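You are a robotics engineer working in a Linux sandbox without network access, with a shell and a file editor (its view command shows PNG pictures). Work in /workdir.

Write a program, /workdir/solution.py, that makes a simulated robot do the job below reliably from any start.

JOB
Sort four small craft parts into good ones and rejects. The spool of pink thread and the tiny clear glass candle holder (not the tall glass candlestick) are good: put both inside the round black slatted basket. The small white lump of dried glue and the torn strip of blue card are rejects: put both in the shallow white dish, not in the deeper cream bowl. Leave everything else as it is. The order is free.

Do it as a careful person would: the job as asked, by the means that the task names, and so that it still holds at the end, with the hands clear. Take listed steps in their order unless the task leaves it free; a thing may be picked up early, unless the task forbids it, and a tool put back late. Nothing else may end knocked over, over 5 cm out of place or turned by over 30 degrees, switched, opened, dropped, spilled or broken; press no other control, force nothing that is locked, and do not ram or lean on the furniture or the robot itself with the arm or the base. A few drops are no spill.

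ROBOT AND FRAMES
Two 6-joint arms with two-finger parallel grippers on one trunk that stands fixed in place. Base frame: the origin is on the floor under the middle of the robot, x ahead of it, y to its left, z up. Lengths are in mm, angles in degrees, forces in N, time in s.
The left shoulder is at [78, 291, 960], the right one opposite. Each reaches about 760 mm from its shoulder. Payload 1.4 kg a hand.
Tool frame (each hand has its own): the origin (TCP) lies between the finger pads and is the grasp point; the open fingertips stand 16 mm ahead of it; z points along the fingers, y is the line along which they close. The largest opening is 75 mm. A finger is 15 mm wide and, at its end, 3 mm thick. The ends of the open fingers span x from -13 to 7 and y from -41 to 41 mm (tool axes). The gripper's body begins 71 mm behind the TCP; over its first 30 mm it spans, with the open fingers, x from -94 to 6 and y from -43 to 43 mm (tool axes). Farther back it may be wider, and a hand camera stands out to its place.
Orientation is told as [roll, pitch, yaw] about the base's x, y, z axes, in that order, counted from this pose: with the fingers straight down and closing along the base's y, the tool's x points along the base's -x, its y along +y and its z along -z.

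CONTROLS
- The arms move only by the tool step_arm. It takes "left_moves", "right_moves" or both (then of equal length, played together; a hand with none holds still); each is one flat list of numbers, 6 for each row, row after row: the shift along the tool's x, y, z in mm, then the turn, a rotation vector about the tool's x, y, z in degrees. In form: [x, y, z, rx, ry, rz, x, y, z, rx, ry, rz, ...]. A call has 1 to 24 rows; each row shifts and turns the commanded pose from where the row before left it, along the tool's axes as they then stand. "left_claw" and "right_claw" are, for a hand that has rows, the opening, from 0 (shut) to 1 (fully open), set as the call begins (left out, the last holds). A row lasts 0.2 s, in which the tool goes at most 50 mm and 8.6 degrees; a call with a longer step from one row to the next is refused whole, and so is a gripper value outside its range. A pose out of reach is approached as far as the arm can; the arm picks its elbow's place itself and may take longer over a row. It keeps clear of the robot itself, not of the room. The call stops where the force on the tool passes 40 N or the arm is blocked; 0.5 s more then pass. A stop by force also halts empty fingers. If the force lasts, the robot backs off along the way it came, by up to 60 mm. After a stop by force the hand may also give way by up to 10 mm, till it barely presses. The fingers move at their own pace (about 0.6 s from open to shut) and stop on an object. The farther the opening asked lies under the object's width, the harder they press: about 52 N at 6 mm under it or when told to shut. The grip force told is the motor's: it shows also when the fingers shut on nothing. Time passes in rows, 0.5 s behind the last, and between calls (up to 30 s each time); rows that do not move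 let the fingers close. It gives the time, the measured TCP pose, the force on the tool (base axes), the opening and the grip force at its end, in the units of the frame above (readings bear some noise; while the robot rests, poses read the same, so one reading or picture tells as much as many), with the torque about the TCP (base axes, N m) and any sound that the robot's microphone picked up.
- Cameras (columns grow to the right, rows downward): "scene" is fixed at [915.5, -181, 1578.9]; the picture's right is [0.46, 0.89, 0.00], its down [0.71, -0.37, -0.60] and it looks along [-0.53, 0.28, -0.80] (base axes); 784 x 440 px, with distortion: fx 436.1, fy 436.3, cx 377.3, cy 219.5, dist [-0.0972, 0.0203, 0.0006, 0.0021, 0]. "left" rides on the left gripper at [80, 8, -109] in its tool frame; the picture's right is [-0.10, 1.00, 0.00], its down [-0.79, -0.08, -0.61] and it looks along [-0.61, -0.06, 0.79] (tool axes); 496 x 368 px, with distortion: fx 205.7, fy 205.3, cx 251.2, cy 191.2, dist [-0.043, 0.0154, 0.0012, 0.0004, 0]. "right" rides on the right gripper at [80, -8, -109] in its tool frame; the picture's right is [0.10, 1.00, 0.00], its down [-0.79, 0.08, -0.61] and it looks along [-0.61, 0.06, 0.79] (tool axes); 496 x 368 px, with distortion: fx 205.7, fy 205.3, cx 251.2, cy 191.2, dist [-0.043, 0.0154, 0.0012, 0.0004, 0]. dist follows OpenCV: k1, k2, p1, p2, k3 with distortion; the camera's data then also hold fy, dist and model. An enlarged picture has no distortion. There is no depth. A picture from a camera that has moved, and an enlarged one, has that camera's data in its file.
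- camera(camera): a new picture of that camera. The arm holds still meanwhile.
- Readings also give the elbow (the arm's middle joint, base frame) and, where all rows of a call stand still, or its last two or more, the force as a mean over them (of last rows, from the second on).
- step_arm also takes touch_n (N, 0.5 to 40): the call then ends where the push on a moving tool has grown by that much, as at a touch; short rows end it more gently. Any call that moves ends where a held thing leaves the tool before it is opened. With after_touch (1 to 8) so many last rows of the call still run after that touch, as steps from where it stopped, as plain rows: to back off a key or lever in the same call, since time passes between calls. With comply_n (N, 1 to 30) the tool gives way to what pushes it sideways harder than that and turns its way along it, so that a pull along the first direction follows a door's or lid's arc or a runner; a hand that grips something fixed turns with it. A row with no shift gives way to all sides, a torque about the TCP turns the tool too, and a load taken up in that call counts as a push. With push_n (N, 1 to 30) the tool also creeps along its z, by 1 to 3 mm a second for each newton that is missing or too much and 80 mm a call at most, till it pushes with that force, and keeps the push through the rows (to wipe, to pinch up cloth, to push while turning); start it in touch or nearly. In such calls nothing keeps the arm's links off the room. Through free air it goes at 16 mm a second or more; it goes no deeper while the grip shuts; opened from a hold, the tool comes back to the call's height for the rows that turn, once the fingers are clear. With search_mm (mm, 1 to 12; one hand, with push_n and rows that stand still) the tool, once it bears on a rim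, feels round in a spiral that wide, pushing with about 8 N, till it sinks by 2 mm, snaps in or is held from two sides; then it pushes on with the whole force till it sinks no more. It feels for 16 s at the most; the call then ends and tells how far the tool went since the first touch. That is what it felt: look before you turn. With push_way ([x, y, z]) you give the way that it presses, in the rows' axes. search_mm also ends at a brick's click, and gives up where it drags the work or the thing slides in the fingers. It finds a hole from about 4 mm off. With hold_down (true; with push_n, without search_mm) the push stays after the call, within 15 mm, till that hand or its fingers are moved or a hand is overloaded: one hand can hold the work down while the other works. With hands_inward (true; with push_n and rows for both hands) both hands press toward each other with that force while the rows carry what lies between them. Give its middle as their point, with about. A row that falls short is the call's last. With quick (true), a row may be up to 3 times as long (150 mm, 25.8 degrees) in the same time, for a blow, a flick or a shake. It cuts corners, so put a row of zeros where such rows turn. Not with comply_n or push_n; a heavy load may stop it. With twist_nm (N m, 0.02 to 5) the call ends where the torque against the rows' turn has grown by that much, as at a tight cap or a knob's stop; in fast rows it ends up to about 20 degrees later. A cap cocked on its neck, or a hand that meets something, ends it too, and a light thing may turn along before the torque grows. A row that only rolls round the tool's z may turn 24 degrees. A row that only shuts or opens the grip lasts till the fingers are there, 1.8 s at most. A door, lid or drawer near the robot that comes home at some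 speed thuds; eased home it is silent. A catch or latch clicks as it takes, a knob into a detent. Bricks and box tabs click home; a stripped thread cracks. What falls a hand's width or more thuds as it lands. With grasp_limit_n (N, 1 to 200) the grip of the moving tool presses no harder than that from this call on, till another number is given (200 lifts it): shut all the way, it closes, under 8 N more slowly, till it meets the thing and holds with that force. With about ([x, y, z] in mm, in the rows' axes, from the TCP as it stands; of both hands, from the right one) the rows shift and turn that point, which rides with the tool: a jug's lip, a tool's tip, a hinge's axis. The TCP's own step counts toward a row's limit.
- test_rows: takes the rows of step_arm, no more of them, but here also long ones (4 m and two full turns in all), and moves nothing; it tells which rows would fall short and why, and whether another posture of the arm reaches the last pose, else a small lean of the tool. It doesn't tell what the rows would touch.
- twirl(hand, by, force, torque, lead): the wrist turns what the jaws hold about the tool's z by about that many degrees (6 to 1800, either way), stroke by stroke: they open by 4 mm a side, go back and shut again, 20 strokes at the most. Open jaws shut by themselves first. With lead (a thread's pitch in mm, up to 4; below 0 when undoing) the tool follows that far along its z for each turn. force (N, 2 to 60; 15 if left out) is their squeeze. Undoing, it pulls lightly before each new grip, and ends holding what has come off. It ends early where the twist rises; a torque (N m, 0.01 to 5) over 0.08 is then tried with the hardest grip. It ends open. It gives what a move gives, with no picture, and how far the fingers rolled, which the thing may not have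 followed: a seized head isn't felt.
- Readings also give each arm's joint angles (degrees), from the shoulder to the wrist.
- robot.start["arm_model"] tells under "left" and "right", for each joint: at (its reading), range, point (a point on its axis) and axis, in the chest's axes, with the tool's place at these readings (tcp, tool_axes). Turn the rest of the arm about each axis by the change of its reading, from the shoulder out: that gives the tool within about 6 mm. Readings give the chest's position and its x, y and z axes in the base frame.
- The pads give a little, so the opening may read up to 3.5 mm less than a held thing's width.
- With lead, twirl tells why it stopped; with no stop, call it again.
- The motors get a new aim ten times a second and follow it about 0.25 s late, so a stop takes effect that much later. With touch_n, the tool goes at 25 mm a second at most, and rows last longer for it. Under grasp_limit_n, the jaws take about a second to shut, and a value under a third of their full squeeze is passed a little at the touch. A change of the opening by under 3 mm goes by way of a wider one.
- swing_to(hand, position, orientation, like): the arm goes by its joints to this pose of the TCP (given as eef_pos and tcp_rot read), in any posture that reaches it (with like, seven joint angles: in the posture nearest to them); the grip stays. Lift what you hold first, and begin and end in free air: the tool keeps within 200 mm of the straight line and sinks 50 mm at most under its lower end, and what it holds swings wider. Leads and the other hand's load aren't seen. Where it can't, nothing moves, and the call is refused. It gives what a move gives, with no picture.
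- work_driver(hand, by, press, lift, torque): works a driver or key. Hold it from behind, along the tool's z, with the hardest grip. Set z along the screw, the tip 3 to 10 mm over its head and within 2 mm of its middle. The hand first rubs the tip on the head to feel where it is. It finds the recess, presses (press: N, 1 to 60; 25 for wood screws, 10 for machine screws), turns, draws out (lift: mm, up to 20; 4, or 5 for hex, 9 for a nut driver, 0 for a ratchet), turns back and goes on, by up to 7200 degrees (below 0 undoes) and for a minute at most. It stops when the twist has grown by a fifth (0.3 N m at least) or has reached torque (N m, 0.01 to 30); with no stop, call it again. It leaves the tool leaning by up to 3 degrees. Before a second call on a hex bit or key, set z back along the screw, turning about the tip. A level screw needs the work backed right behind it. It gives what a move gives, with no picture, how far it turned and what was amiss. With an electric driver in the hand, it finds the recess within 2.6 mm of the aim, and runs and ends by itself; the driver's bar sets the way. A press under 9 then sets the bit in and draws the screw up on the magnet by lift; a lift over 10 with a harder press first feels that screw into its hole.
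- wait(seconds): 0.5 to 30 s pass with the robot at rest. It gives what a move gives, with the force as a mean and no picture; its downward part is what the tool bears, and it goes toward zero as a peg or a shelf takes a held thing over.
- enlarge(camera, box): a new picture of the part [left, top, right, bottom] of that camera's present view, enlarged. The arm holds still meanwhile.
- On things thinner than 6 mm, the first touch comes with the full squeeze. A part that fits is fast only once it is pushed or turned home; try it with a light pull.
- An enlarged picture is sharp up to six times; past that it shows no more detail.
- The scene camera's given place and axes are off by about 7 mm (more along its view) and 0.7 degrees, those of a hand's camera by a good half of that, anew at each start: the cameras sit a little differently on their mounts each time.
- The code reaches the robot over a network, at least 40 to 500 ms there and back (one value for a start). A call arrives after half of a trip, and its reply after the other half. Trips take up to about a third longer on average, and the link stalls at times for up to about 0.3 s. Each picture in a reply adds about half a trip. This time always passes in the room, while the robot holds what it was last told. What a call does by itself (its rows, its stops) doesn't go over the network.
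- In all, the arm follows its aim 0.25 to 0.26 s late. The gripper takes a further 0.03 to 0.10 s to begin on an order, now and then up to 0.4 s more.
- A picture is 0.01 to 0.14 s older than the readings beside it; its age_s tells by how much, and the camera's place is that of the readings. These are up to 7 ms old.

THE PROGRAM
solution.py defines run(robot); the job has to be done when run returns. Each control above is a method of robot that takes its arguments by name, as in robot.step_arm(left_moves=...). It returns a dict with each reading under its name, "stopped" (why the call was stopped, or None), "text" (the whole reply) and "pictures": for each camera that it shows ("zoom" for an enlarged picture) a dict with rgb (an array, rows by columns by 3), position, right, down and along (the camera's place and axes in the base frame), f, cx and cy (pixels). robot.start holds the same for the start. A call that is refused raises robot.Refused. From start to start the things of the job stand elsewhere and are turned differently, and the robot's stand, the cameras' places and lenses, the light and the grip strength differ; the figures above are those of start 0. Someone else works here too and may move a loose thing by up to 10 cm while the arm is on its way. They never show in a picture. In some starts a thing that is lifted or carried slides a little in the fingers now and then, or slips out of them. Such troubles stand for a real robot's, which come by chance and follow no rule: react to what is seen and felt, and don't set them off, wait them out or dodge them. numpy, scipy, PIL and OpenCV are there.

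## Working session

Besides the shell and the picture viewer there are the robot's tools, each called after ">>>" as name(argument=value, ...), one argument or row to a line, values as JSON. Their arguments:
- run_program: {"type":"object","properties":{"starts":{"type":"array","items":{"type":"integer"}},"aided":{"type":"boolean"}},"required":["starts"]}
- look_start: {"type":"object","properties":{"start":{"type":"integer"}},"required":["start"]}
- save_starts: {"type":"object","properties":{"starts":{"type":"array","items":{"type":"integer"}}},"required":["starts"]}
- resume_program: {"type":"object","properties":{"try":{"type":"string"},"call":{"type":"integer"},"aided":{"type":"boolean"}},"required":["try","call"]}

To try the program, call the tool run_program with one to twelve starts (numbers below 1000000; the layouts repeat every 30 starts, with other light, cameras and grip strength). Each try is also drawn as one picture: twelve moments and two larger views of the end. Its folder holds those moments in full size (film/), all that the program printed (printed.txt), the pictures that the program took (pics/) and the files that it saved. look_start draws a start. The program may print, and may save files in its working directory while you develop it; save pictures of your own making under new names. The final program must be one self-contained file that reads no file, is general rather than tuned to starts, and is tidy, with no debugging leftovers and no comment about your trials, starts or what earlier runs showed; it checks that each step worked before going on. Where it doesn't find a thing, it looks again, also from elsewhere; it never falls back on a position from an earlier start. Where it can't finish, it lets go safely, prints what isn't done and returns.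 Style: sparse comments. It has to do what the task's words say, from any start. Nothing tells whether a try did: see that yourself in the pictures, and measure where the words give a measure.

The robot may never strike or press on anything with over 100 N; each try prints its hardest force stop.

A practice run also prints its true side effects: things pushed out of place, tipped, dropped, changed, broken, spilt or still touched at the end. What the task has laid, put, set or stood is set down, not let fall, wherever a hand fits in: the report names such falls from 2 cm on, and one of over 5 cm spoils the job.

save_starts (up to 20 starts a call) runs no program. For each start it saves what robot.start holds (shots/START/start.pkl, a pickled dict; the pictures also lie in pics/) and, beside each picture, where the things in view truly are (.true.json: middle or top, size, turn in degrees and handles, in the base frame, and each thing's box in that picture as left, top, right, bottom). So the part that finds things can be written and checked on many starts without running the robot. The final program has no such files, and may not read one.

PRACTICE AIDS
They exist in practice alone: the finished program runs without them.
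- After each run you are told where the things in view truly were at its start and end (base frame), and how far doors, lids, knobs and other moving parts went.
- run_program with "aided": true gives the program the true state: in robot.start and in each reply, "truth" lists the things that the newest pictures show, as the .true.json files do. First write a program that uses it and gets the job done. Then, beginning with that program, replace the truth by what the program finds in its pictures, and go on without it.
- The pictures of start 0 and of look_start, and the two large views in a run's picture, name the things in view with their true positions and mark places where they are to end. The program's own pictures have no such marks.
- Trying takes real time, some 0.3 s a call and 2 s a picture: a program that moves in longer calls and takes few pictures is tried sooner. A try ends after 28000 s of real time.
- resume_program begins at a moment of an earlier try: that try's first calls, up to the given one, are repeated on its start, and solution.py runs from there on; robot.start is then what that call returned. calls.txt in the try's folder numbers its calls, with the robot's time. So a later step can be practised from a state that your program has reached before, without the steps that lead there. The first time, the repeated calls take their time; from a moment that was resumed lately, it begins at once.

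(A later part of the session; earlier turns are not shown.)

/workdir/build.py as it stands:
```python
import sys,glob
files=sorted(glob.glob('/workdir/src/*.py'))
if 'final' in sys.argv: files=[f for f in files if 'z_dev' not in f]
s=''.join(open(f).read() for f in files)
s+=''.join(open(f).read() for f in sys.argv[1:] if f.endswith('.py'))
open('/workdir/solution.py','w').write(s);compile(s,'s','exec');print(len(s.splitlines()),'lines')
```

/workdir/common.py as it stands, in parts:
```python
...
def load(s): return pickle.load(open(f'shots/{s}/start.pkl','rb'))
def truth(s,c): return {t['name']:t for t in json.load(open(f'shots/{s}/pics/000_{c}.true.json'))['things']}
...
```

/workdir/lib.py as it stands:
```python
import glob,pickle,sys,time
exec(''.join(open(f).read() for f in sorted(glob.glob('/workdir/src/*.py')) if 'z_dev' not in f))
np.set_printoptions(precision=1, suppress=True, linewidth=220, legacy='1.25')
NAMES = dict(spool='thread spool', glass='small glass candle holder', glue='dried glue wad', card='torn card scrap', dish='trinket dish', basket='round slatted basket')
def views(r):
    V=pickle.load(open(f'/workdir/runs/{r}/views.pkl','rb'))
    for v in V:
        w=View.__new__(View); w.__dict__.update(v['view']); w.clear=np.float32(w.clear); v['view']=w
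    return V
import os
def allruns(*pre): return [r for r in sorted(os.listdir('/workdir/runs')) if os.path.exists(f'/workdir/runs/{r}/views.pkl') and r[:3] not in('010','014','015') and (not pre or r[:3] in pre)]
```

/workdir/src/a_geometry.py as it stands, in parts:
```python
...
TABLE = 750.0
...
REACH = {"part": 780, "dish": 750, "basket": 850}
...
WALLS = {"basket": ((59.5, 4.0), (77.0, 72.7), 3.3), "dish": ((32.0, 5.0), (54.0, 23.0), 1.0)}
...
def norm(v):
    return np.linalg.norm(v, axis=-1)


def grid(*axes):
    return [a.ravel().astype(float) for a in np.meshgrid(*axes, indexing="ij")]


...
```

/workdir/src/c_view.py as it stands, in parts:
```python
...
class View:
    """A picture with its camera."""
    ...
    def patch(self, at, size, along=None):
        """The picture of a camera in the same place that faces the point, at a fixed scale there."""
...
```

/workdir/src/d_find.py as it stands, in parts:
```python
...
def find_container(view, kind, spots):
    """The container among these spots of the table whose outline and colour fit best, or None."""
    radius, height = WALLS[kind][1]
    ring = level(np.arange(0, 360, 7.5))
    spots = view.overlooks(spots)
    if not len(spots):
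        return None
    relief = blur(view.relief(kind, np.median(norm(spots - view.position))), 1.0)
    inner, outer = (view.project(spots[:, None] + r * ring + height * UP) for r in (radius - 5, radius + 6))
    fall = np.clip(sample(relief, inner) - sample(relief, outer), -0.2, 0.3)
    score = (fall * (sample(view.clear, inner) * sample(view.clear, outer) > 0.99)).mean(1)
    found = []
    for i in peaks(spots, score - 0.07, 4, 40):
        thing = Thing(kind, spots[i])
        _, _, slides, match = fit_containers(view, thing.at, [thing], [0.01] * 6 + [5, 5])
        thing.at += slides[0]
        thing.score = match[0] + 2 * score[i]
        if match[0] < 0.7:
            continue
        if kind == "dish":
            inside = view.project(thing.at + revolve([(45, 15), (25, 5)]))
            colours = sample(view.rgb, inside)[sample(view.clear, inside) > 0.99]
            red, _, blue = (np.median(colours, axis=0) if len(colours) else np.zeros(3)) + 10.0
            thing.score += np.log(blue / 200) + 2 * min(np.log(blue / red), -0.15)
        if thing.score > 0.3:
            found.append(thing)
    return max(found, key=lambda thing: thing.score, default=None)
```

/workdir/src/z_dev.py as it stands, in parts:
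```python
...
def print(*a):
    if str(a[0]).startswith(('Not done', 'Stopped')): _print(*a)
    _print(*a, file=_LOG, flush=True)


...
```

```bash
cd /workdir && cat common.py | head -30; cat > t_cont.py <<'EOF'
from lib import *
from common import load,truth
from multiprocessing import Pool
cv2.setNumThreads(1)
x,y=grid(np.arange(200,950,4),np.arange(-450,400,4));spots=np.c_[x,y,x*0+TABLE]
r=norm(spots[:,:2]-[60,-300])
import os
def one(s):
    T=truth(s,'scene');v=View(load(s)['pictures']['scene']);t=time.time();out=''
    for k in('dish','basket'):
        c=find_container(v,k,spots[(r>250)&(r<REACH[k])])
        out+=f"{k} {((c.at-T[NAMES[k]]['centre'])[:2],round(c.score,2)) if c else None} | "
    return f'{s} {out} {time.time()-t:.1f}'
S=sorted(int(d) for d in os.listdir('shots') if d.isdigit())
print('\n'.join(Pool(2).map(one,S)))
EOF
python3 t_cont.py
```

```text
import pickle,cv2,numpy as np,json
from scipy.spatial.transform import Rotation as Rot
np.set_printoptions(precision=1,suppress=True,linewidth=160)
def load(s): return pickle.load(open(f'shots/{s}/start.pkl','rb'))
def truth(s,c): return {t['name']:t for t in json.load(open(f'shots/{s}/pics/000_{c}.true.json'))['things']}
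def proj(p,X):
    X=np.atleast_2d(np.array(X,float))
    R=np.array([p['right'],p['down'],p['along']])
    K=np.array([[p['f'],0,p['cx']],[0,p.get('fy',p['f']),p['cy']],[0,0,1]])
    Y=(X-p['position'])@R.T
    return cv2.projectPoints(Y,np.zeros(3),np.zeros(3),K,np.array(p.get('dist',np.zeros(5)),float))[0][:,0]
0 dish (array([ 8.5, -4. ]), 0.96) | basket (array([ 7.9, -4.1]), 1.57) |  0.9
1 dish (array([  0. , -16.4]), 1.16) | basket (array([ -0.1, -17.4]), 1.53) |  0.8
2 dish (array([-4.2, -9.7]), 1.2) | basket (array([-2.6, -4.3]), 1.47) |  0.7
3 dish (array([7.9, 2.6]), 1.05) | basket (array([8.1, 1.7]), 1.57) |  0.8
4 dish (array([7.2, 3.1]), 1.03) | basket (array([2.6, 4.5]), 1.53) |  0.8
5 dish (array([ 4.2, -5.3]), 1.06) | basket (array([ 0.7, -2.9]), 1.49) |  0.8
6 dish (array([9.9, 5.7]), 1.1) | basket (array([9.3, 6.8]), 1.37) |  0.7
7 dish (array([-4.8, 28.2]), 1.04) | basket (array([-4.2, 23.1]), 1.55) |  0.7
8 dish (array([10.1,  3.3]), 0.99) | basket (array([12.3,  4.1]), 1.6) |  0.8
9 dish (array([-14.8,  -3.1]), 0.8) | basket (array([-15.8,  -3.5]), 1.42) |  0.8
10 dish (array([-19.1,   9.1]), 0.89) | basket (array([-10.3,   6.9]), 1.59) |  0.8
11 dish (array([-10.3, -17.1]), 0.96) | basket (array([ -8.2, -13.5]), 1.6) |  0.8
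12 dish (array([-4. ,  0.4]), 1.2) | basket (array([-4.6,  0.9]), 1.45) |  0.7
13 dish (array([7.4, 4.9]), 1.14) | basket (array([4.9, 4.8]), 1.56) |  0.6
14 dish (array([3.3, 0.3]), 1.08) | basket (array([ 3.4, -1.4]), 1.59) |  0.9
15 dish (array([-11.1,  -1.2]), 0.94) | basket (array([-6.8,  0.7]), 1.44) |  0.7
16 dish (array([-16.1, -18.7]), 1.0) | basket (array([-11.5, -16.9]), 1.56) |  0.8
17 dish (array([-12.5,   4.4]), 0.95) | basket (array([-8.8,  1. ]), 1.38) |  0.8
18 dish (array([ 3. , -6.6]), 1.04) | basket (array([ 1.9, -2.2]), 1.48) |  0.8
19 dish None | basket (array([-4.8, -6.1]), 1.51) |  0.8
20 dish (array([ -7.2, -10.5]), 1.02) | basket (array([ -5. , -11.3]), 1.39) |  0.9
21 dish (array([ 6. , -1.7]), 1.01) | basket (array([11.8, -0.7]), 1.56) |  0.9
22 dish (array([10. , -6.3]), 0.95) | basket (array([ 7.3, -5.6]), 1.58) |  0.9
23 dish (array([-12.2,  -5.2]), 0.94) | basket (array([-8.2, -2.6]), 1.46) |  0.9
24 dish (array([10.3, -7.7]), 1.02) | basket (array([ 7.4, -5.5]), 1.56) |  0.9
25 dish (array([ 14.3, -33.6]), 1.1) | basket (array([  9.9, -26.2]), 1.48) |  0.7
26 dish (array([-5.1,  3.1]), 1.29) | basket (array([-4.2,  1.4]), 1.43) |  0.8
27 dish (array([-0.4, 16.6]), 1.12) | basket (array([ 0.8, 16.1]), 1.42) |  0.8
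28 dish (array([-2.5,  2.1]), 0.92) | basket (array([-2.7,  4.7]), 1.52) |  0.8
29 dish (array([-0.8, -2.3]), 0.94) | basket (array([-2.8,  0.5]), 1.51) |  0.8
30 dish (array([  3.5, -16.6]), 1.2) | basket (array([  2.8, -15.9]), 1.46) |  0.8
31 dish (array([-9.1,  7.1]), 1.01) | basket (array([-7.3,  2.7]), 1.26) |  0.8
32 dish (array([-17.4,   9.6]), 1.34) | basket (array([-11.3,   2.5]), 1.47) |  0.7
33 dish (array([-9.4, -3.4]), 1.0) | basket (array([-7.5, -4.3]), 1.58) |  0.8
34 dish (array([ -9.3, -11.8]), 1.24) | basket (array([-10.5, -13.5]), 1.46) |  0.7
35 dish (array([ 0.3, 14.8]), 0.86) | basket (array([3.9, 9.9]), 1.6) |  0.9
36 dish (array([-12.2,  12.3]), 1.0) | basket (array([-10.5,  10.4]), 1.31) |  0.8
37 dish (array([-11.1,   7.9]), 1.18) | basket (array([-8.2,  4.9]), 1.4) |  0.7
38 dish (array([-13.6,   3.9]), 1.07) | basket (array([-9. ,  5.5]), 1.54) |  0.8
39 dish (array([ 8.2, 14.9]), 1.1) | basket (array([ 7.1, 15.1]), 1.51) |  0.9
```

>>> save_starts(
  starts=[109,139,169,199,229,259,100,101,102,103,104,105,106,107,108,110,111,112,113,114],
)

```text
shots/109: start.pkl, pics/000_scene.true.json, pics/000_right.true.json, pics/000_left.true.json
shots/139: start.pkl, pics/000_scene.true.json, pics/000_right.true.json, pics/000_left.true.json
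shots/169: start.pkl, pics/000_scene.true.json, pics/000_right.true.json, pics/000_left.true.json
shots/199: start.pkl, pics/000_scene.true.json, pics/000_right.true.json, pics/000_left.true.json
shots/229: start.pkl, pics/000_scene.true.json, pics/000_right.true.json, pics/000_left.true.json
shots/259: start.pkl, pics/000_scene.true.json, pics/000_right.true.json, pics/000_left.true.json
shots/100: start.pkl, pics/000_scene.true.json, pics/000_right.true.json, pics/000_left.true.json
shots/101: start.pkl, pics/000_scene.true.json, pics/000_right.true.json, pics/000_left.true.json
shots/102: start.pkl, pics/000_scene.true.json, pics/000_right.true.json, pics/000_left.true.json
shots/103: start.pkl, pics/000_scene.true.json, pics/000_right.true.json, pics/000_left.true.json
shots/104: start.pkl, pics/000_scene.true.json, pics/000_right.true.json, pics/000_left.true.json
shots/105: start.pkl, pics/000_scene.true.json, pics/000_right.true.json, pics/000_left.true.json
shots/106: start.pkl, pics/000_scene.true.json, pics/000_right.true.json, pics/000_left.true.json
shots/107: start.pkl, pics/000_scene.true.json, pics/000_right.true.json, pics/000_left.true.json
shots/108: start.pkl, pics/000_scene.true.json, pics/000_right.true.json, pics/000_left.true.json
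shots/110: start.pkl, pics/000_scene.true.json, pics/000_right.true.json, pics/000_left.true.json
shots/111: start.pkl, pics/000_scene.true.json, pics/000_right.true.json, pics/000_left.true.json
shots/112: start.pkl, pics/000_scene.true.json, pics/000_right.true.json, pics/000_left.true.json
shots/113: start.pkl, pics/000_scene.true.json, pics/000_right.true.json, pics/000_left.true.json
shots/114: start.pkl, pics/000_scene.true.json, pics/000_right.true.json, pics/000_left.true.json
```

>>> save_starts(
  starts=[115,116,117,118,119,120,121,122,123,124,125,126,127,128,129,130,131,132,133,134],
)

```text
shots/115: start.pkl, pics/000_scene.true.json, pics/000_right.true.json, pics/000_left.true.json
shots/116: start.pkl, pics/000_scene.true.json, pics/000_right.true.json, pics/000_left.true.json
shots/117: start.pkl, pics/000_scene.true.json, pics/000_right.true.json, pics/000_left.true.json
shots/118: start.pkl, pics/000_scene.true.json, pics/000_right.true.json, pics/000_left.true.json
shots/119: start.pkl, pics/000_scene.true.json, pics/000_right.true.json, pics/000_left.true.json
shots/120: start.pkl, pics/000_scene.true.json, pics/000_right.true.json, pics/000_left.true.json
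shots/121: start.pkl, pics/000_scene.true.json, pics/000_right.true.json, pics/000_left.true.json
shots/122: start.pkl, pics/000_scene.true.json, pics/000_right.true.json, pics/000_left.true.json
shots/123: start.pkl, pics/000_scene.true.json, pics/000_right.true.json, pics/000_left.true.json
shots/124: start.pkl, pics/000_scene.true.json, pics/000_right.true.json, pics/000_left.true.json
shots/125: start.pkl, pics/000_scene.true.json, pics/000_right.true.json, pics/000_left.true.json
shots/126: start.pkl, pics/000_scene.true.json, pics/000_right.true.json, pics/000_left.true.json
shots/127: start.pkl, pics/000_scene.true.json, pics/000_right.true.json, pics/000_left.true.json
shots/128: start.pkl, pics/000_scene.true.json, pics/000_right.true.json, pics/000_left.true.json
shots/129: start.pkl, pics/000_scene.true.json, pics/000_right.true.json, pics/000_left.true.json
shots/130: start.pkl, pics/000_scene.true.json, pics/000_right.true.json, pics/000_left.true.json
shots/131: start.pkl, pics/000_scene.true.json, pics/000_right.true.json, pics/000_left.true.json
shots/132: start.pkl, pics/000_scene.true.json, pics/000_right.true.json, pics/000_left.true.json
shots/133: start.pkl, pics/000_scene.true.json, pics/000_right.true.json, pics/000_left.true.json
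shots/134: start.pkl, pics/000_scene.true.json, pics/000_right.true.json, pics/000_left.true.json
```

```bash
cd /workdir && python3 t_cont.py | tail -40 | cut -c1-120
cat > t.py <<'EOF'
from lib import *
from common import load,truth
import os
S=sorted(int(d) for d in os.listdir('shots') if d.isdigit())
tiles=[]
for s in S:
    T=truth(s,'scene');v=View(load(s)['pictures']['scene'])
    P=v.patch(np.array(T[NAMES['dish']]['centre']),200); im=cv2.resize(P.rgb[...,::-1],(150,150),interpolation=cv2.INTER_AREA).copy()
    cv2.putText(im,str(s),(1,12),0,0.45,(0,0,255),1); tiles.append(im)
cv2.imwrite('o.png',np.vstack([np.hstack(tiles[i:i+10]) for i in range(0,len(tiles),10)]))
EOF
python3 t.py
```

```text
100 dish (array([-14. ,   6.6]), 1.22) | basket (array([-10.4,   4. ]), 1.39) |  0.7
101 dish (array([ -4.2, -21.5]), 0.91) | basket (array([ -8.3, -16. ]), 1.19) |  0.6
102 dish (array([-15. ,   2.8]), 0.93) | basket (array([-13.2,   4. ]), 1.45) |  0.8
103 dish (array([-10.3,   9.1]), 0.94) | basket (array([-9.4,  6.1]), 1.49) |  0.8
104 dish (array([-10.2,   3. ]), 0.98) | basket (array([-9.5,  0.5]), 1.37) |  0.8
105 dish (array([10.1, -8.3]), 0.87) | basket (array([10.7, -8.6]), 1.49) |  0.9
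106 dish (array([ 14.1, -25.6]), 0.94) | basket (array([  9.6, -18.2]), 1.51) |  0.8
107 dish (array([15.8, -8.8]), 1.19) | basket (array([18.1, -3.8]), 1.49) |  0.7
108 dish (array([ -0.7, -13. ]), 1.03) | basket (array([  2. , -10.8]), 1.51) |  0.8
109 dish (array([-14.4,  15.1]), 1.17) | basket (array([-10.8,  14.4]), 1.5) |  0.7
110 dish (array([13.6,  1.4]), 1.1) | basket (array([12.4,  3.2]), 1.46) |  0.9
111 dish (array([-6.8, -4.9]), 1.23) | basket (array([-4.8, -5.8]), 1.49) |  0.8
112 dish (array([-1.3, -5.3]), 1.1) | basket (array([ 0.9, -3.2]), 1.6) |  0.9
113 dish (array([12.2,  0. ]), 1.09) | basket (array([9.7, 1.7]), 1.44) |  0.9
114 dish (array([-6.7,  3.2]), 1.28) | basket (array([-5.4,  4.1]), 1.46) |  0.8
115 dish (array([ 2.2, -3.8]), 0.86) | basket (array([ 2.2, -1.6]), 1.45) |  0.8
116 dish (array([-12.8, -16.3]), 1.01) | basket (array([-12. , -15.6]), 1.53) |  0.8
117 dish (array([-2.1,  3.9]), 1.07) | basket (array([-2.6,  3.2]), 1.44) |  0.7
118 dish (array([8.5, 6.2]), 1.13) | basket (array([9.1, 3.3]), 1.35) |  0.8
119 dish (array([-3.3, -0.1]), 0.92) | basket (array([ 1.3, -1.7]), 1.46) |  0.8
120 dish (array([-2.4,  4.1]), 1.13) | basket (array([-1.,  2.]), 1.42) |  0.9
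121 dish (array([ 18.7, -10.4]), 1.01) | basket (array([14.3, -7.3]), 1.37) |  0.8
122 dish (array([-15.6, -19.7]), 0.82) | basket (array([-11.3, -19.3]), 1.44) |  0.8
123 dish (array([-3.8,  7.3]), 1.16) | basket (array([-2.4,  7.2]), 1.51) |  0.7
124 dish (array([5.7, 9.2]), 1.02) | basket (array([5. , 7.9]), 1.53) |  0.8
125 dish (array([ 15. , -22.4]), 0.6) | basket (array([ 12.2, -13.6]), 1.46) |  0.8
126 dish (array([-11.4, -13.9]), 1.15) | basket (array([-10.4, -13.9]), 1.51) |  0.7
127 dish (array([-3.8,  9.9]), 1.14) | basket (array([-0.8,  6.4]), 1.36) |  0.7
128 dish (array([7.7, 2.4]), 0.86) | basket (array([7. , 4.5]), 1.55) |  0.8
129 dish (array([-19.8,  -8.3]), 1.22) | basket (array([-19.8,  -6.8]), 1.46) |  0.8
130 dish (array([ 6.2, 18.8]), 1.1) | basket (array([ 6.3, 15.2]), 1.44) |  0.8
131 dish (array([ 7.7, -5.3]), 1.0) | basket (array([ 6.3, -0.6]), 1.49) |  0.9
132 dish (array([-3.4, -4.9]), 1.0) | basket (array([-1.8, -2.4]), 1.6) |  0.9
133 dish (array([-3. ,  1.6]), 1.25) | basket (array([-3.9,  3.1]), 1.39) |  0.8
134 dish (array([31.2, -0.9]), 1.13) | basket (array([28.4,  2.6]), 1.47) |  0.9
139 dish (array([-3.1, 10.9]), 1.06) | basket (array([-1.4, 10. ]), 1.44) |  0.8
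169 dish (array([7.3, 7.3]), 1.37) | basket (array([6.7, 5.5]), 1.44) |  0.8
199 dish (array([ -9.8, -10.2]), 0.92) | basket (array([-12.5,  -0.8]), 1.45) |  0.7
229 dish (array([ 7.9, -4.5]), 1.27) | basket (array([ 6.9, -4.2]), 1.49) |  0.8
259 dish (array([-13.1,   2.5]), 1.25) | basket (array([-8.6,  1.7]), 1.44) |  0.7
```

View /workdir/o.png

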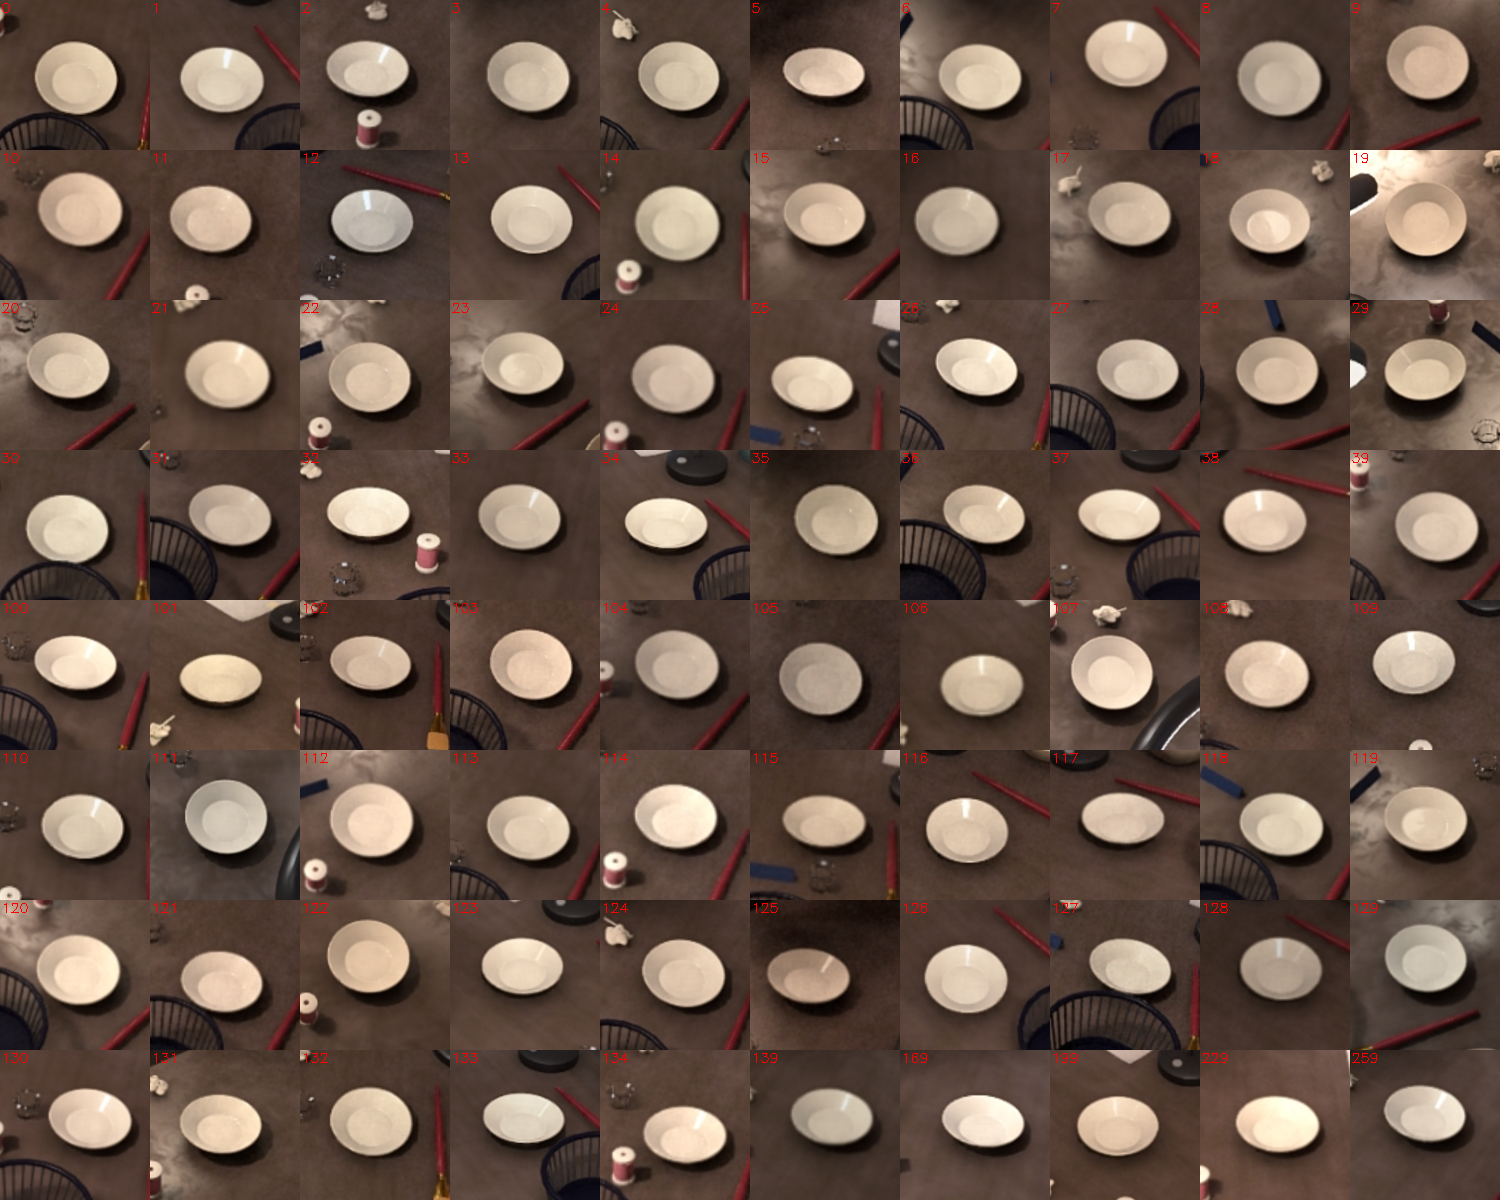

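```bash
cd /workdir && cat > t.py <<'EOF'
from lib import *
from common import load,truth
import os
from multiprocessing import Pool
cv2.setNumThreads(1)
src=open('src/d_find.py').read().replace("if match[0] < 0.7:","if match[0] < 0.3:").replace("        if thing.score > 0.3:","        DBG.append((thing.at,round(score[i],2),round(match[0],2),round(thing.score,2)))\n        if thing.score > 0.3:")
exec(src)
x,y=grid(np.arange(200,950,4),np.arange(-450,400,4));spots=np.c_[x,y,x*0+TABLE]
r=norm(spots[:,:2]-[60,-300])
def one(s):
    global DBG
    T=truth(s,'scene');v=View(load(s)['pictures']['scene']);out=[]
    for k in('dish','basket'):
        DBG=[];find_container(v,k,spots[(r>250)&(r<REACH[k]+100)])
        out+=[(k,s,norm((d[0]-T[NAMES[k]]['centre'])[:2])<45,*d[1:],d[0][:2].round()) for d in DBG]
    return out
S=sorted(int(d) for d in os.listdir('shots') if d.isdigit())
R=sum(Pool(2).map(one,S),[])
for k in WALLS:
    print(k,'true'); [print(' ',r) for r in sorted([r for r in R if r[0]==k and r[2]],key=lambda r:r[4])[:5]]
    print(k,'false'); [print(' ',r) for r in sorted([r for r in R if r[0]==k and not r[2]],key=lambda r:-r[5])[:14]]
EOF
python3 t.py
```

```text
basket true
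  ('basket', 20, True, 0.16, 0.3, 0.62, array([719., -80.]))
  ('basket', 22, True, 0.16, 0.32, 0.64, array([803., -11.]))
  ('basket', 23, True, 0.15, 0.33, 0.64, array([749., -32.]))
  ('basket', 103, True, 0.16, 0.34, 0.65, array([637.,  -7.]))
  ('basket', 112, True, 0.16, 0.34, 0.67, array([787.,  -4.]))
basket false
  ('basket', 112, False, 0.17, 0.54, 0.88, array([390., 355.]))
  ('basket', 122, False, 0.15, 0.59, 0.88, array([438., 241.]))
  ('basket', 1, False, 0.18, 0.5, 0.87, array([ 342., -335.]))
  ('basket', 19, False, 0.16, 0.51, 0.83, array([708.,  57.]))
  ('basket', 29, False, 0.18, 0.44, 0.8, array([ 398., -202.]))
  ('basket', 9, False, 0.16, 0.45, 0.78, array([413., 277.]))
  ('basket', 19, False, 0.18, 0.42, 0.77, array([271., -96.]))
  ('basket', 35, False, 0.13, 0.47, 0.74, array([199., -26.]))
  ('basket', 103, False, 0.18, 0.38, 0.74, array([665., 390.]))
  ('basket', 106, False, 0.17, 0.39, 0.74, array([673., 320.]))
  ('basket', 10, False, 0.15, 0.43, 0.73, array([523., 281.]))
  ('basket', 38, False, 0.17, 0.38, 0.72, array([575., 196.]))
  ('basket', 105, False, 0.16, 0.39, 0.72, array([754., 301.]))
  ('basket', 114, False, 0.16, 0.39, 0.72, array([657., 230.]))
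dish true
  ('dish', 19, True, 0.15, 0.62, 0.1, array([472., 179.]))
  ('dish', 23, True, 0.27, 0.94, 0.94, array([570.,  75.]))
  ('dish', 119, True, 0.26, 0.96, 0.92, array([594.,  36.]))
  ('dish', 0, True, 0.3, 1.0, 0.96, array([551., 107.]))
  ('dish', 1, True, 0.3, 1.0, 1.16, array([567.,  -2.]))
dish false
  ('dish', 133, False, 0.3, 0.85, 0.68, array([622., 295.]))
  ('dish', 25, False, 0.3, 0.97, 0.67, array([697., 245.]))
  ('dish', 13, False, 0.3, 0.93, 0.64, array([638., 280.]))
  ('dish', 108, False, 0.18, 0.45, 0.58, array([372., 344.]))
  ('dish', 14, False, 0.17, 0.51, 0.56, array([431., 400.]))
  ('dish', 34, False, 0.3, 0.68, 0.51, array([619., 284.]))
  ('dish', 30, False, 0.3, 0.8, 0.5, array([660., 288.]))
  ('dish', 37, False, 0.3, 0.71, 0.48, array([612., 309.]))
  ('dish', 106, False, 0.29, 1.0, 0.47, array([711., 254.]))
  ('dish', 5, False, 0.3, 0.73, 0.46, array([653., 242.]))
  ('dish', 25, False, 0.13, 0.4, 0.45, array([391., 372.]))
  ('dish', 32, False, 0.17, 0.35, 0.44, array([482., 329.]))
  ('dish', 26, False, 0.14, 0.37, 0.43, array([390., 381.]))
  ('dish', 116, False, 0.3, 0.81, 0.42, array([725., 230.]))
```

```bash
cd /workdir && python3 build.py
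```

```text
1287 lines
```

>>> run_program(
  starts=[15,16,2,29,22,11],
  aided=true,
)

```text
start 15: the program ran to its end; ended at 313 s after 180 calls; force stops 0; side effects: none; picture: runs/022_start15/film.png
truly, at the start (base frame, mm): thread spool middle [570.0, -126.0, 771.0], turned 106.0 degrees; round slatted basket middle [700.0, -202.0, 788.0], turned 117.0 degrees; small glass candle holder middle [417.0, 13.0, 764.0], turned -118.0 degrees; dried glue wad middle [329.0, 29.0, 756.0], turned 161.0 degrees; trinket dish middle [564.0, 12.0, 762.0], turned -138.0 degrees; torn card scrap middle [347.0, -91.0, 759.0], turned 142.0 degrees; ring light middle [549.0, 215.0, 955.0], turned -45.0 degrees; ring light key middle [528.0, 203.0, 772.0], slid to -0.0 (shut 0.0, open 2.0); eraser middle [589.0, -267.0, 756.0], turned -45.0 degrees
truly, at the end (base frame, mm): thread spool middle [722.0, -172.0, 775.0], turned 122.0 degrees; round slatted basket middle [700.0, -202.0, 788.0], turned 117.0 degrees; small glass candle holder middle [719.0, -212.0, 768.0], turned -147.0 degrees; dried glue wad middle [579.0, 21.0, 764.0], turned 105.0 degrees; trinket dish middle [564.0, 12.0, 762.0], turned -138.0 degrees; torn card scrap middle [557.0, 7.0, 769.0], turned 130.0 degrees; glued vase middle [290.0, 542.0, 802.0], turned -45.0 degrees; glue dish middle [176.0, 648.0, 763.0], turned -26.0 degrees; silver glitter jar lid middle [168.0, 764.0, 866.0], turned -45.0 degrees; shallow plastic tub middle [309.0, 562.0, 777.0], turned -28.0 degrees; flat glue brush middle [22.0, 739.0, 756.0], turned -53.0 degrees; silver glitter jar middle [168.0, 764.0, 811.0], turned -45.0 degrees; glue bottle lid middle [95.0, 823.0, 861.0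], turned 105.0 degrees; glue bottle middle [95.0, 823.0, 807.0], turned 105.0 degrees; tall glass candlestick middle [260.0, 790.0, 852.0], turned -35.0 degrees
truly, parts that move: ring light key slides from 0 (shut) to 2 (open) mm: -0 at the start, -0 to -0 on the way, -0 at the end

start 16: the program ran to its end; ended at 236 s after 140 calls; force stops 0; side effects: none; picture: runs/022_start16/film.png
truly, at the start (base frame, mm): thread spool middle [576.0, -105.0, 771.0], turned 118.0 degrees; round slatted basket middle [747.0, -146.0, 788.0], turned -171.0 degrees; small glass candle holder middle [606.0, 12.0, 764.0], turned 122.0 degrees; dried glue wad middle [330.0, 28.0, 756.0], turned -152.0 degrees; trinket dish middle [430.0, 115.0, 762.0], turned -134.0 degrees; torn card scrap middle [457.0, -128.0, 759.0], turned -40.0 degrees; ring light middle [549.0, 286.0, 955.0], turned -45.0 degrees; eraser middle [589.0, -196.0, 756.0], turned -45.0 degrees; ring light key middle [528.0, 274.0, 772.0], slid to -0.0 (shut 0.0, open 2.0)
truly, at the end (base frame, mm): thread spool middle [725.0, -159.0, 775.0], turned 104.0 degrees; round slatted basket middle [745.0, -154.0, 788.0], turned -169.0 degrees; small glass candle holder middle [764.0, -158.0, 768.0], turned 126.0 degrees; dried glue wad middle [445.0, 132.0, 767.0], turned 131.0 degrees; trinket dish middle [429.0, 116.0, 762.0], turned -133.0 degrees; torn card scrap middle [428.0, 111.0, 769.0], turned -27.0 degrees; glued vase middle [290.0, 613.0, 802.0], turned -45.0 degrees; glue dish middle [176.0, 719.0, 763.0], turned -26.0 degrees; shallow plastic tub middle [309.0, 633.0, 777.0], turned -28.0 degrees; silver glitter jar lid middle [168.0, 834.0, 866.0], turned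 -45.0 degrees; flat glue brush middle [22.0, 810.0, 756.0], turned -53.0 degrees; silver glitter jar middle [168.0, 834.0, 811.0], turned -45.0 degrees; glue bottle lid middle [95.0, 894.0, 861.0], turned 105.0 degrees
truly, parts that move: ring light key slides from 0 (shut) to 2 (open) mm: -0 at the start, -0 to -0 on the way, -0 at the end

start 2: the program ran to its end; ended at 554 s after 318 calls; force stops 0; side effects: none; picture: runs/022_start2/film.png
truly, at the start (base frame, mm): thread spool middle [620.0, 25.0, 771.0], turned -1.0 degrees; round slatted basket middle [737.0, -133.0, 788.0], turned -36.0 degrees; small glass candle holder middle [562.0, -70.0, 764.0], turned 128.0 degrees; dried glue wad middle [374.0, 104.0, 756.0], turned 69.0 degrees; trinket dish middle [512.0, 52.0, 762.0], turned -44.0 degrees; torn card scrap middle [440.0, -98.0, 759.0], turned -23.0 degrees; ring light middle [585.0, 251.0, 955.0], turned -45.0 degrees; ring light key middle [564.0, 238.0, 772.0], slid to -0.0 (shut 0.0, open 2.0)
truly, at the end (base frame, mm): thread spool middle [743.0, -159.0, 768.0], turned 69.0 degrees; round slatted basket middle [737.0, -133.0, 788.0], turned -36.0 degrees; small glass candle holder middle [761.0, -121.0, 768.0], turned 110.0 degrees; dried glue wad middle [374.0, 104.0, 756.0], turned 69.0 degrees; trinket dish middle [512.0, 52.0, 762.0], turned -43.0 degrees; torn card scrap middle [518.0, 57.0, 771.0], turned 128.0 degrees; glue dish middle [211.0, 684.0, 763.0], turned -26.0 degrees; glued vase middle [325.0, 578.0, 802.0], turned -45.0 degrees; silver glitter jar lid middle [204.0, 799.0, 866.0], turned -45.0 degrees; flat glue brush middle [57.0, 774.0, 756.0], turned -53.0 degrees; shallow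 plastic tub middle [344.0, 598.0, 777.0], turned -28.0 degrees; silver glitter jar middle [204.0, 799.0, 811.0], turned -45.0 degrees; glue bottle lid middle [131.0, 858.0, 861.0], turned 105.0 degrees; glue bottle middle [131.0, 858.0, 807.0], turned 105.0 degrees; tall glass candlestick middle [296.0, 825.0, 852.0], turned -35.0 degrees
truly, parts that move: ring light key slides from 0 (shut) to 2 (open) mm: -0 at the start, -0 to -0 on the way, -0 at the end
Not done: the glue is not in the dish.

start 29: the program ran to its end; ended at 291 s after 159 calls; force stops 0; side effects: thread spool was let fall 4 cm into its place; small glass candle holder was let fall 3 cm into its place; picture: runs/022_start29/film.png
truly, at the start (base frame, mm): thread spool middle [621.0, -82.0, 771.0], turned -31.0 degrees; round slatted basket middle [803.0, -115.0, 788.0], turned -164.0 degrees; small glass candle holder middle [485.0, 115.0, 764.0], turned -129.0 degrees; dried glue wad middle [363.0, 153.0, 756.0], turned 24.0 degrees; trinket dish middle [597.0, 35.0, 762.0], turned -121.0 degrees; torn card scrap middle [534.0, -57.0, 759.0], turned 149.0 degrees; ring light middle [585.0, 321.0, 955.0], turned -45.0 degrees; ring light key middle [564.0, 309.0, 772.0], slid to -0.0 (shut 0.0, open 2.0); eraser middle [624.0, -161.0, 756.0], turned -45.0 degrees
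truly, at the end (base frame, mm): thread spool middle [803.0, -149.0, 768.0], turned 143.0 degrees; round slatted basket middle [802.0, -115.0, 788.0], turned -164.0 degrees; small glass candle holder middle [799.0, -102.0, 768.0], turned -171.0 degrees; dried glue wad middle [598.0, 62.0, 766.0], turned -136.0 degrees; trinket dish middle [596.0, 36.0, 762.0], turned -124.0 degrees; torn card scrap middle [599.0, 31.0, 770.0], turned -155.0 degrees; shallow plastic tub middle [344.0, 668.0, 777.0], turned -28.0 degrees
truly, parts that move: ring light key slides from 0 (shut) to 2 (open) mm: -0 at the start, -0 to -0 on the way, -0 at the end; desk fan speed dial turns from 0 (shut) to 120 (open) degrees: 0 at the start, 0 to 0 on the way, 0 at the end

start 22: the program ran to its end; ended at 257 s after 151 calls; force stops 0; side effects: thread spool was let fall 3 cm into its place; small glass candle holder was let fall 3 cm into its place; picture: runs/022_start22/film.png
truly, at the start (base frame, mm): thread spool middle [641.0, 18.0, 771.0], turned 64.0 degrees; round slatted basket middle [765.0, -33.0, 788.0], turned -45.0 degrees; small glass candle holder middle [651.0, -109.0, 764.0], turned 67.0 degrees; dried glue wad middle [392.0, 60.0, 756.0], turned -11.0 degrees; trinket dish middle [545.0, 69.0, 762.0], turned -31.0 degrees; torn card scrap middle [514.0, -33.0, 759.0], turned -54.0 degrees; ring light middle [620.0, 286.0, 955.0], turned -45.0 degrees; eraser middle [659.0, -196.0, 756.0], turned -45.0 degrees
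truly, at the end (base frame, mm): thread spool middle [757.0, 0.0, 768.0], turned -115.0 degrees; round slatted basket middle [765.0, -33.0, 788.0], turned -45.0 degrees; small glass candle holder middle [775.0, -47.0, 768.0], turned 84.0 degrees; dried glue wad middle [559.0, 79.0, 766.0], turned -70.0 degrees; trinket dish middle [545.0, 69.0, 762.0], turned -31.0 degrees; torn card scrap middle [541.0, 65.0, 769.0], turned -43.0 degrees; glue dish middle [246.0, 719.0, 763.0], turned -26.0 degrees; glued vase middle [361.0, 613.0, 802.0], turned -45.0 degrees; flat glue brush middle [93.0, 810.0, 756.0], turned -53.0 degrees; silver glitter jar lid middle [239.0, 834.0, 866.0], turned -45.0 degrees; shallow plastic tub middle [379.0, 633.0, 777.0], turned -28.0 degrees; silver glitter jar middle [239.0, 834.0, 811.0], turned -45.0 degrees; glue bottle lid middle [166.0, 894.0, 861.0], turned 105.0 degrees; plastic offcut middle [164.0, 851.0, 751.0], turned -38.0 degrees
truly, parts that move: ring light key slides from 0 (shut) to 2 (open) mm: -0 at the start, -0 to -0 on the way, -0 at the end

start 11: the program ran to its end; ended at 250 s after 145 calls; force stops 0; side effects: small glass candle holder was let fall 4 cm into its place; picture: runs/022_start11/film.png
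truly, at the start (base frame, mm): thread spool middle [622.0, 39.0, 771.0], turned 33.0 degrees; round slatted basket middle [765.0, -34.0, 788.0], turned -45.0 degrees; small glass candle holder middle [624.0, -76.0, 764.0], turned -144.0 degrees; dried glue wad middle [435.0, 13.0, 756.0], turned 150.0 degrees; trinket dish middle [509.0, 113.0, 762.0], turned 11.0 degrees; torn card scrap middle [574.0, -142.0, 759.0], turned 24.0 degrees; ring light middle [620.0, 286.0, 955.0], turned -45.0 degrees; eraser middle [659.0, -196.0, 756.0], turned -45.0 degrees
truly, at the end (base frame, mm): thread spool middle [754.0, -5.0, 768.0], turned -7.0 degrees; round slatted basket middle [765.0, -34.0, 788.0], turned -45.0 degrees; small glass candle holder middle [769.0, -48.0, 768.0], turned -144.0 degrees; dried glue wad middle [504.0, 92.0, 769.0], turned 101.0 degrees; trinket dish middle [509.0, 113.0, 762.0], turned 10.0 degrees; torn card scrap middle [511.0, 115.0, 767.0], turned -36.0 degrees; glue dish middle [247.0, 719.0, 763.0], turned -26.0 degrees; glued vase middle [361.0, 613.0, 802.0], turned -45.0 degrees; flat glue brush middle [93.0, 810.0, 756.0], turned -53.0 degrees; silver glitter jar lid middle [239.0, 834.0, 866.0], turned -45.0 degrees; shallow plastic tub middle [380.0, 633.0, 777.0], turned -28.0 degrees; silver glitter jar middle [239.0, 834.0, 811.0], turned -45.0 degrees; glue bottle lid middle [166.0, 894.0, 861.0], turned 105.0 degrees; plastic offcut middle [164.0, 851.0, 751.0], turned -38.0 degrees
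truly, parts that move: ring light key slides from 0 (shut) to 2 (open) mm: -0 at the start, -0 to -0 on the way, -0 at the end
```

```bash
cd /workdir; python3 brief.py 022 | cut -c1-900; grep -n -A25 -m1 "PICK glue" runs/022_start2/dev.txt | cut -c1-220
```

```text
022_start2 
   GLASS s0.92(0,0) s0.98(-1,-2) g29.8 f17 f15 mv:glass(5,1,-12)#33 
   SPOOL s0.88(0,0) s0.80(0,0) g26.7 f14 f11 mv:spool(22,-21,-19)#66 
   CARD s0.87(-1,0) s0.86(-2,0) g16.6 f6 f6 
   GLUE s0.76(1,0) ! lost none (close 0.54) !failed#116 gap74.8 ! not inside glue none survey over 
   GLUE s0.81(2,-2) ! lost none (close 0.52) !failed#139 gap74.8 ! not inside glue none survey over 
   GLUE s0.82(2,-3) ! lost none (close 0.52) !failed#162 gap74.8 ! not inside glue none survey over 
   GLUE s0.83(1,-3) ! lost none (close 0.54) !failed#189 gap74.8 ! not inside glue none survey over 
   GLUE s0.84(2,-4) ! lost none (close 0.56) !failed#212 gap74.8 ! not inside glue none survey over 
   GLUE s0.82(0,-3) ! lost none (close 0.53) !failed#235 gap74.8 ! not inside glue none survey over 
   GLUE s0.85(0,-3) ! lost none (close 0.53) !failed#262 gap74.8 ! not inside glue none survey over 
   GLUE s0.82(0,-3) ! lost none (close 0.51) !failed#285 gap74.8 ! not inside glue none survey over 
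   GLUE s0.84(0,-3) ! lost none (close 0.54) !failed#308 gap74.8 ! not inside glue none Not done: the glue is not in the dish.
022_start11 
   GLASS s0.95(0,1) s0.89(-4,2) g31.0 f39 f40 mv:glass(19,4,-40)#30 
   SPOOL s0.79(-1,0) s0.71(-1,0) g26.9 f34 f34 mv:spool(8,41,-45)#63 
   CARD s0.88(0,0) s0.87(0,-1) g17.3 f10 f10 mv:card(5,9,-11)#97 
   GLUE s0.96(0,-1) s0.93(0,-2) !eased#120 gap49.9 g36.2 f17 f17 mv:wad(6,1,-8)#133 mv:card(4,5,-1)#133
022_start15 
   GLASS s0.86(0,1) s0.85(0,1) g31.1 f2 f1 
   SPOOL s0.86(0,0) s0.79(0,-1) g26.6 f2 f2 mv:spool(4,3,-4)#65 
   CARD s0.84(0,0) s0.81(0,-1) !eased#90 gap22.7 !failed#96 gap75.0 ! not inside card none survey 
   CARD mv:card(49,58,0)#107 mv:card(7,9,0)#108 s0.87(-1,-1) s0.84(-1,-1) s0.80(-1,-1) mv:card(-3,-3,0)#121 !eased#122 gap22.7 g16.5 f9 f9 mv:card(9,8,-8)#135 
   GLUE s0.90(-3,0) s0.91(-3,2) mv:wad(-4,1,0)#156 g35.8 f3 f3 mv:wad(-2,-1,-4)#168
022_start16 
   GLASS s0.88(0,0) s0.93(-4,-1) g31.1 f23 f21 mv:basket(-1,-4,0)#29 mv:basket(-1,-4,0)#31 mv:glass(2,-2,-10)#31 
   SPOOL s0.79(1,2) s0.75(0,2) g27.0 f13 f12 mv:spool(-1,0,-13)#63 
   CARD s0.83(2,1) s0.73(2,8) mv:card(4,4,0)#81 g16.2 f9 f9 
   GLUE s0.88(-4,0) s0.84(-4,0) g35.6 f8 f8
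022_start22 
   GLASS s0.89(0,-1) s0.88(-5,-3) g31.0 f36 f34 mv:glass(9,3,-35)#35 
   SPOOL s0.87(0,0) s0.81(-1,0) g26.9 f32 f32 mv:spool(13,45,-43)#68 mv:glass(9,-2,0)#68 
   CARD s0.87(0,0) s0.83(0,0) g15.4 f10 f9 mv:card(5,4,-4)#105 
   GLUE s1.00(0,0) s1.10(0,3) g36.2 f3 f4
022_start29 
   GLASS s0.94(-3,2) s0.90(-1,2) g30.2 f37 f38 mv:glass(18,5,-40)#33 
   SPOOL s0.77(-1,0) s0.71(-2,-3) g27.0 f33 f32 mv:spool(24,-27,-42)#67 
   CARD s0.85(1,-1) s0.64(0,-2) g16.9 f12 f12 mv:card(-1,1,-4)#101 survey over over 
   GLUE s0.97(-5,3) s1.03(-6,4) mv:wad(-2,-5,0)#132 g35.3 f5 f5 mv:card(-3,4,2)#145 mv:wad(6,-2,-7)#147 mv:card(2,-5,-2)#147
70:PICK glue 180.1 glue 0.86 at [370.  92.] yaw 170 err [-0.8 -4.5] eyaw -9
71-  plan tilt 4 yaw -8 roll -60 gap 64 r 499 skew 0
72-  look #108 ['dish'] twist [-2.2 -0.7  2.2] shift [ 2.5 -2.2 -1.6] mounts 4
73-  spot glue 0.76 at [371.  96.] yaw 177 err [ 1.1 -0.7] eyaw -2 (close 0.76)
74-  plan tilt 5 yaw -8 roll -53 gap 64 r 504 skew 0
75-  look #112 ['basket'] twist [-2.5 -0.7  3.2] shift [ 3.  -1.6 -1.6] mounts 4
76-! lost none (close 0.54)
77-  ! failed #116 tips 95.8 cmd [-0.4  1.1  0.2] F [1.7 1.6 0.3] gap 74.8 0.1 obj(tool) [ 20.3   0.3 104.9] z 756.0 tilt 19
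78-! not inside glue none
79-SURVEY ['glue']
80-  sight glue 0.86 at [370.  92.] yaw 170 err [-0.9 -4.5] eyaw -9
81-  sight glue 0.85 at [370.  92.] yaw 170 err [-0.9 -4.5] eyaw -9
82-OVER [381.1 158.8 750. ]
83-  look #129 ['dish'] twist [-2.8 -2.   2.7] shift [ 3.1 -2.4 -1. ] mounts 4
84-  sight glue 0.78 at [372.  94.] yaw 177 err [ 1.1 -2.6] eyaw -2
85-PICK glue 224.2 glue 0.78 at [372.  94.] yaw 177 err [ 1.1 -2.6] eyaw -2
86-  plan tilt 5 yaw -8 roll -53 gap 64 r 502 skew 0
87-  look #131 ['dish'] twist [-2.8 -0.7  3. ] shift [ 2.  -1.2 -2.5] mounts 5
88-  spot glue 0.81 at [373.  95.] yaw 177 err [ 2.5 -2.4] eyaw -2 (close 0.81)
89-  plan tilt 6 yaw -8 roll -52 gap 64 r 503 skew 0
90-  look #135 [] twist [-2.8 -0.7  3. ] shift [ 2.  -1.2 -2.5] mounts 5
91-! lost none (close 0.52)
92-  ! failed #139 tips 99.2 cmd [ 0.1 -0.3 -1.6] F [2.3 1.9 0.7] gap 74.8 0.1 obj(tool) [ 20.2  -0.4 108.6] z 756.0 tilt 19
93-! not inside glue none
94-SURVEY ['glue']
95-  sight glue 0.87 at [370.  92.] yaw 170 err [-0.9 -4.5] eyaw -9
```

```bash
cd /workdir && cat show.py; python3 show.py 022_start2 108 109 112 113 135 136
```

```text
from lib import *
r=sys.argv[1]; calls=[int(a) for a in sys.argv[2:]]
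ims=[]
for v in views(r):
    if v['call'] in calls:
        w=v['view']; im=w.rgb.copy()
        im[w.clear==0]=im[w.clear==0]*0.6+np.array([0,0,40])
        for k,(at,yaw,ly,sc) in v['things'].items():
            t=Thing(k,at,yaw,ly,at[2]-TABLE); P,_=w.outline(t.points(),6)
            for u in w.project(P) if len(P) else []: cv2.circle(im,tuple(int(x) for x in u),1,(0,255,0),-1)
        for k,n in NAMES.items():
            if n in v['truth']:
                u=w.project(np.array(v['truth'][n]['centre'])+v['offset']); cv2.drawMarker(im,tuple(int(x) for x in u),(255,255,0),cv2.MARKER_CROSS,8)
        s=440/im.shape[0]; im=cv2.resize(im,None,fx=s,fy=s); im=np.pad(im,((0,0),(0,784-im.shape[1]),(0,0)))[:440]
        cv2.putText(im,'%d %s'%(v['call'],v['tag']),(5,18),0,0.6,(255,255,0),1); ims.append(im)
while len(ims)%2: ims.append(0*ims[0])
cv2.imwrite('o.png',np.vstack([np.hstack(ims[i:i+2]) for i in range(0,len(ims),2)])[...,::-1])
```

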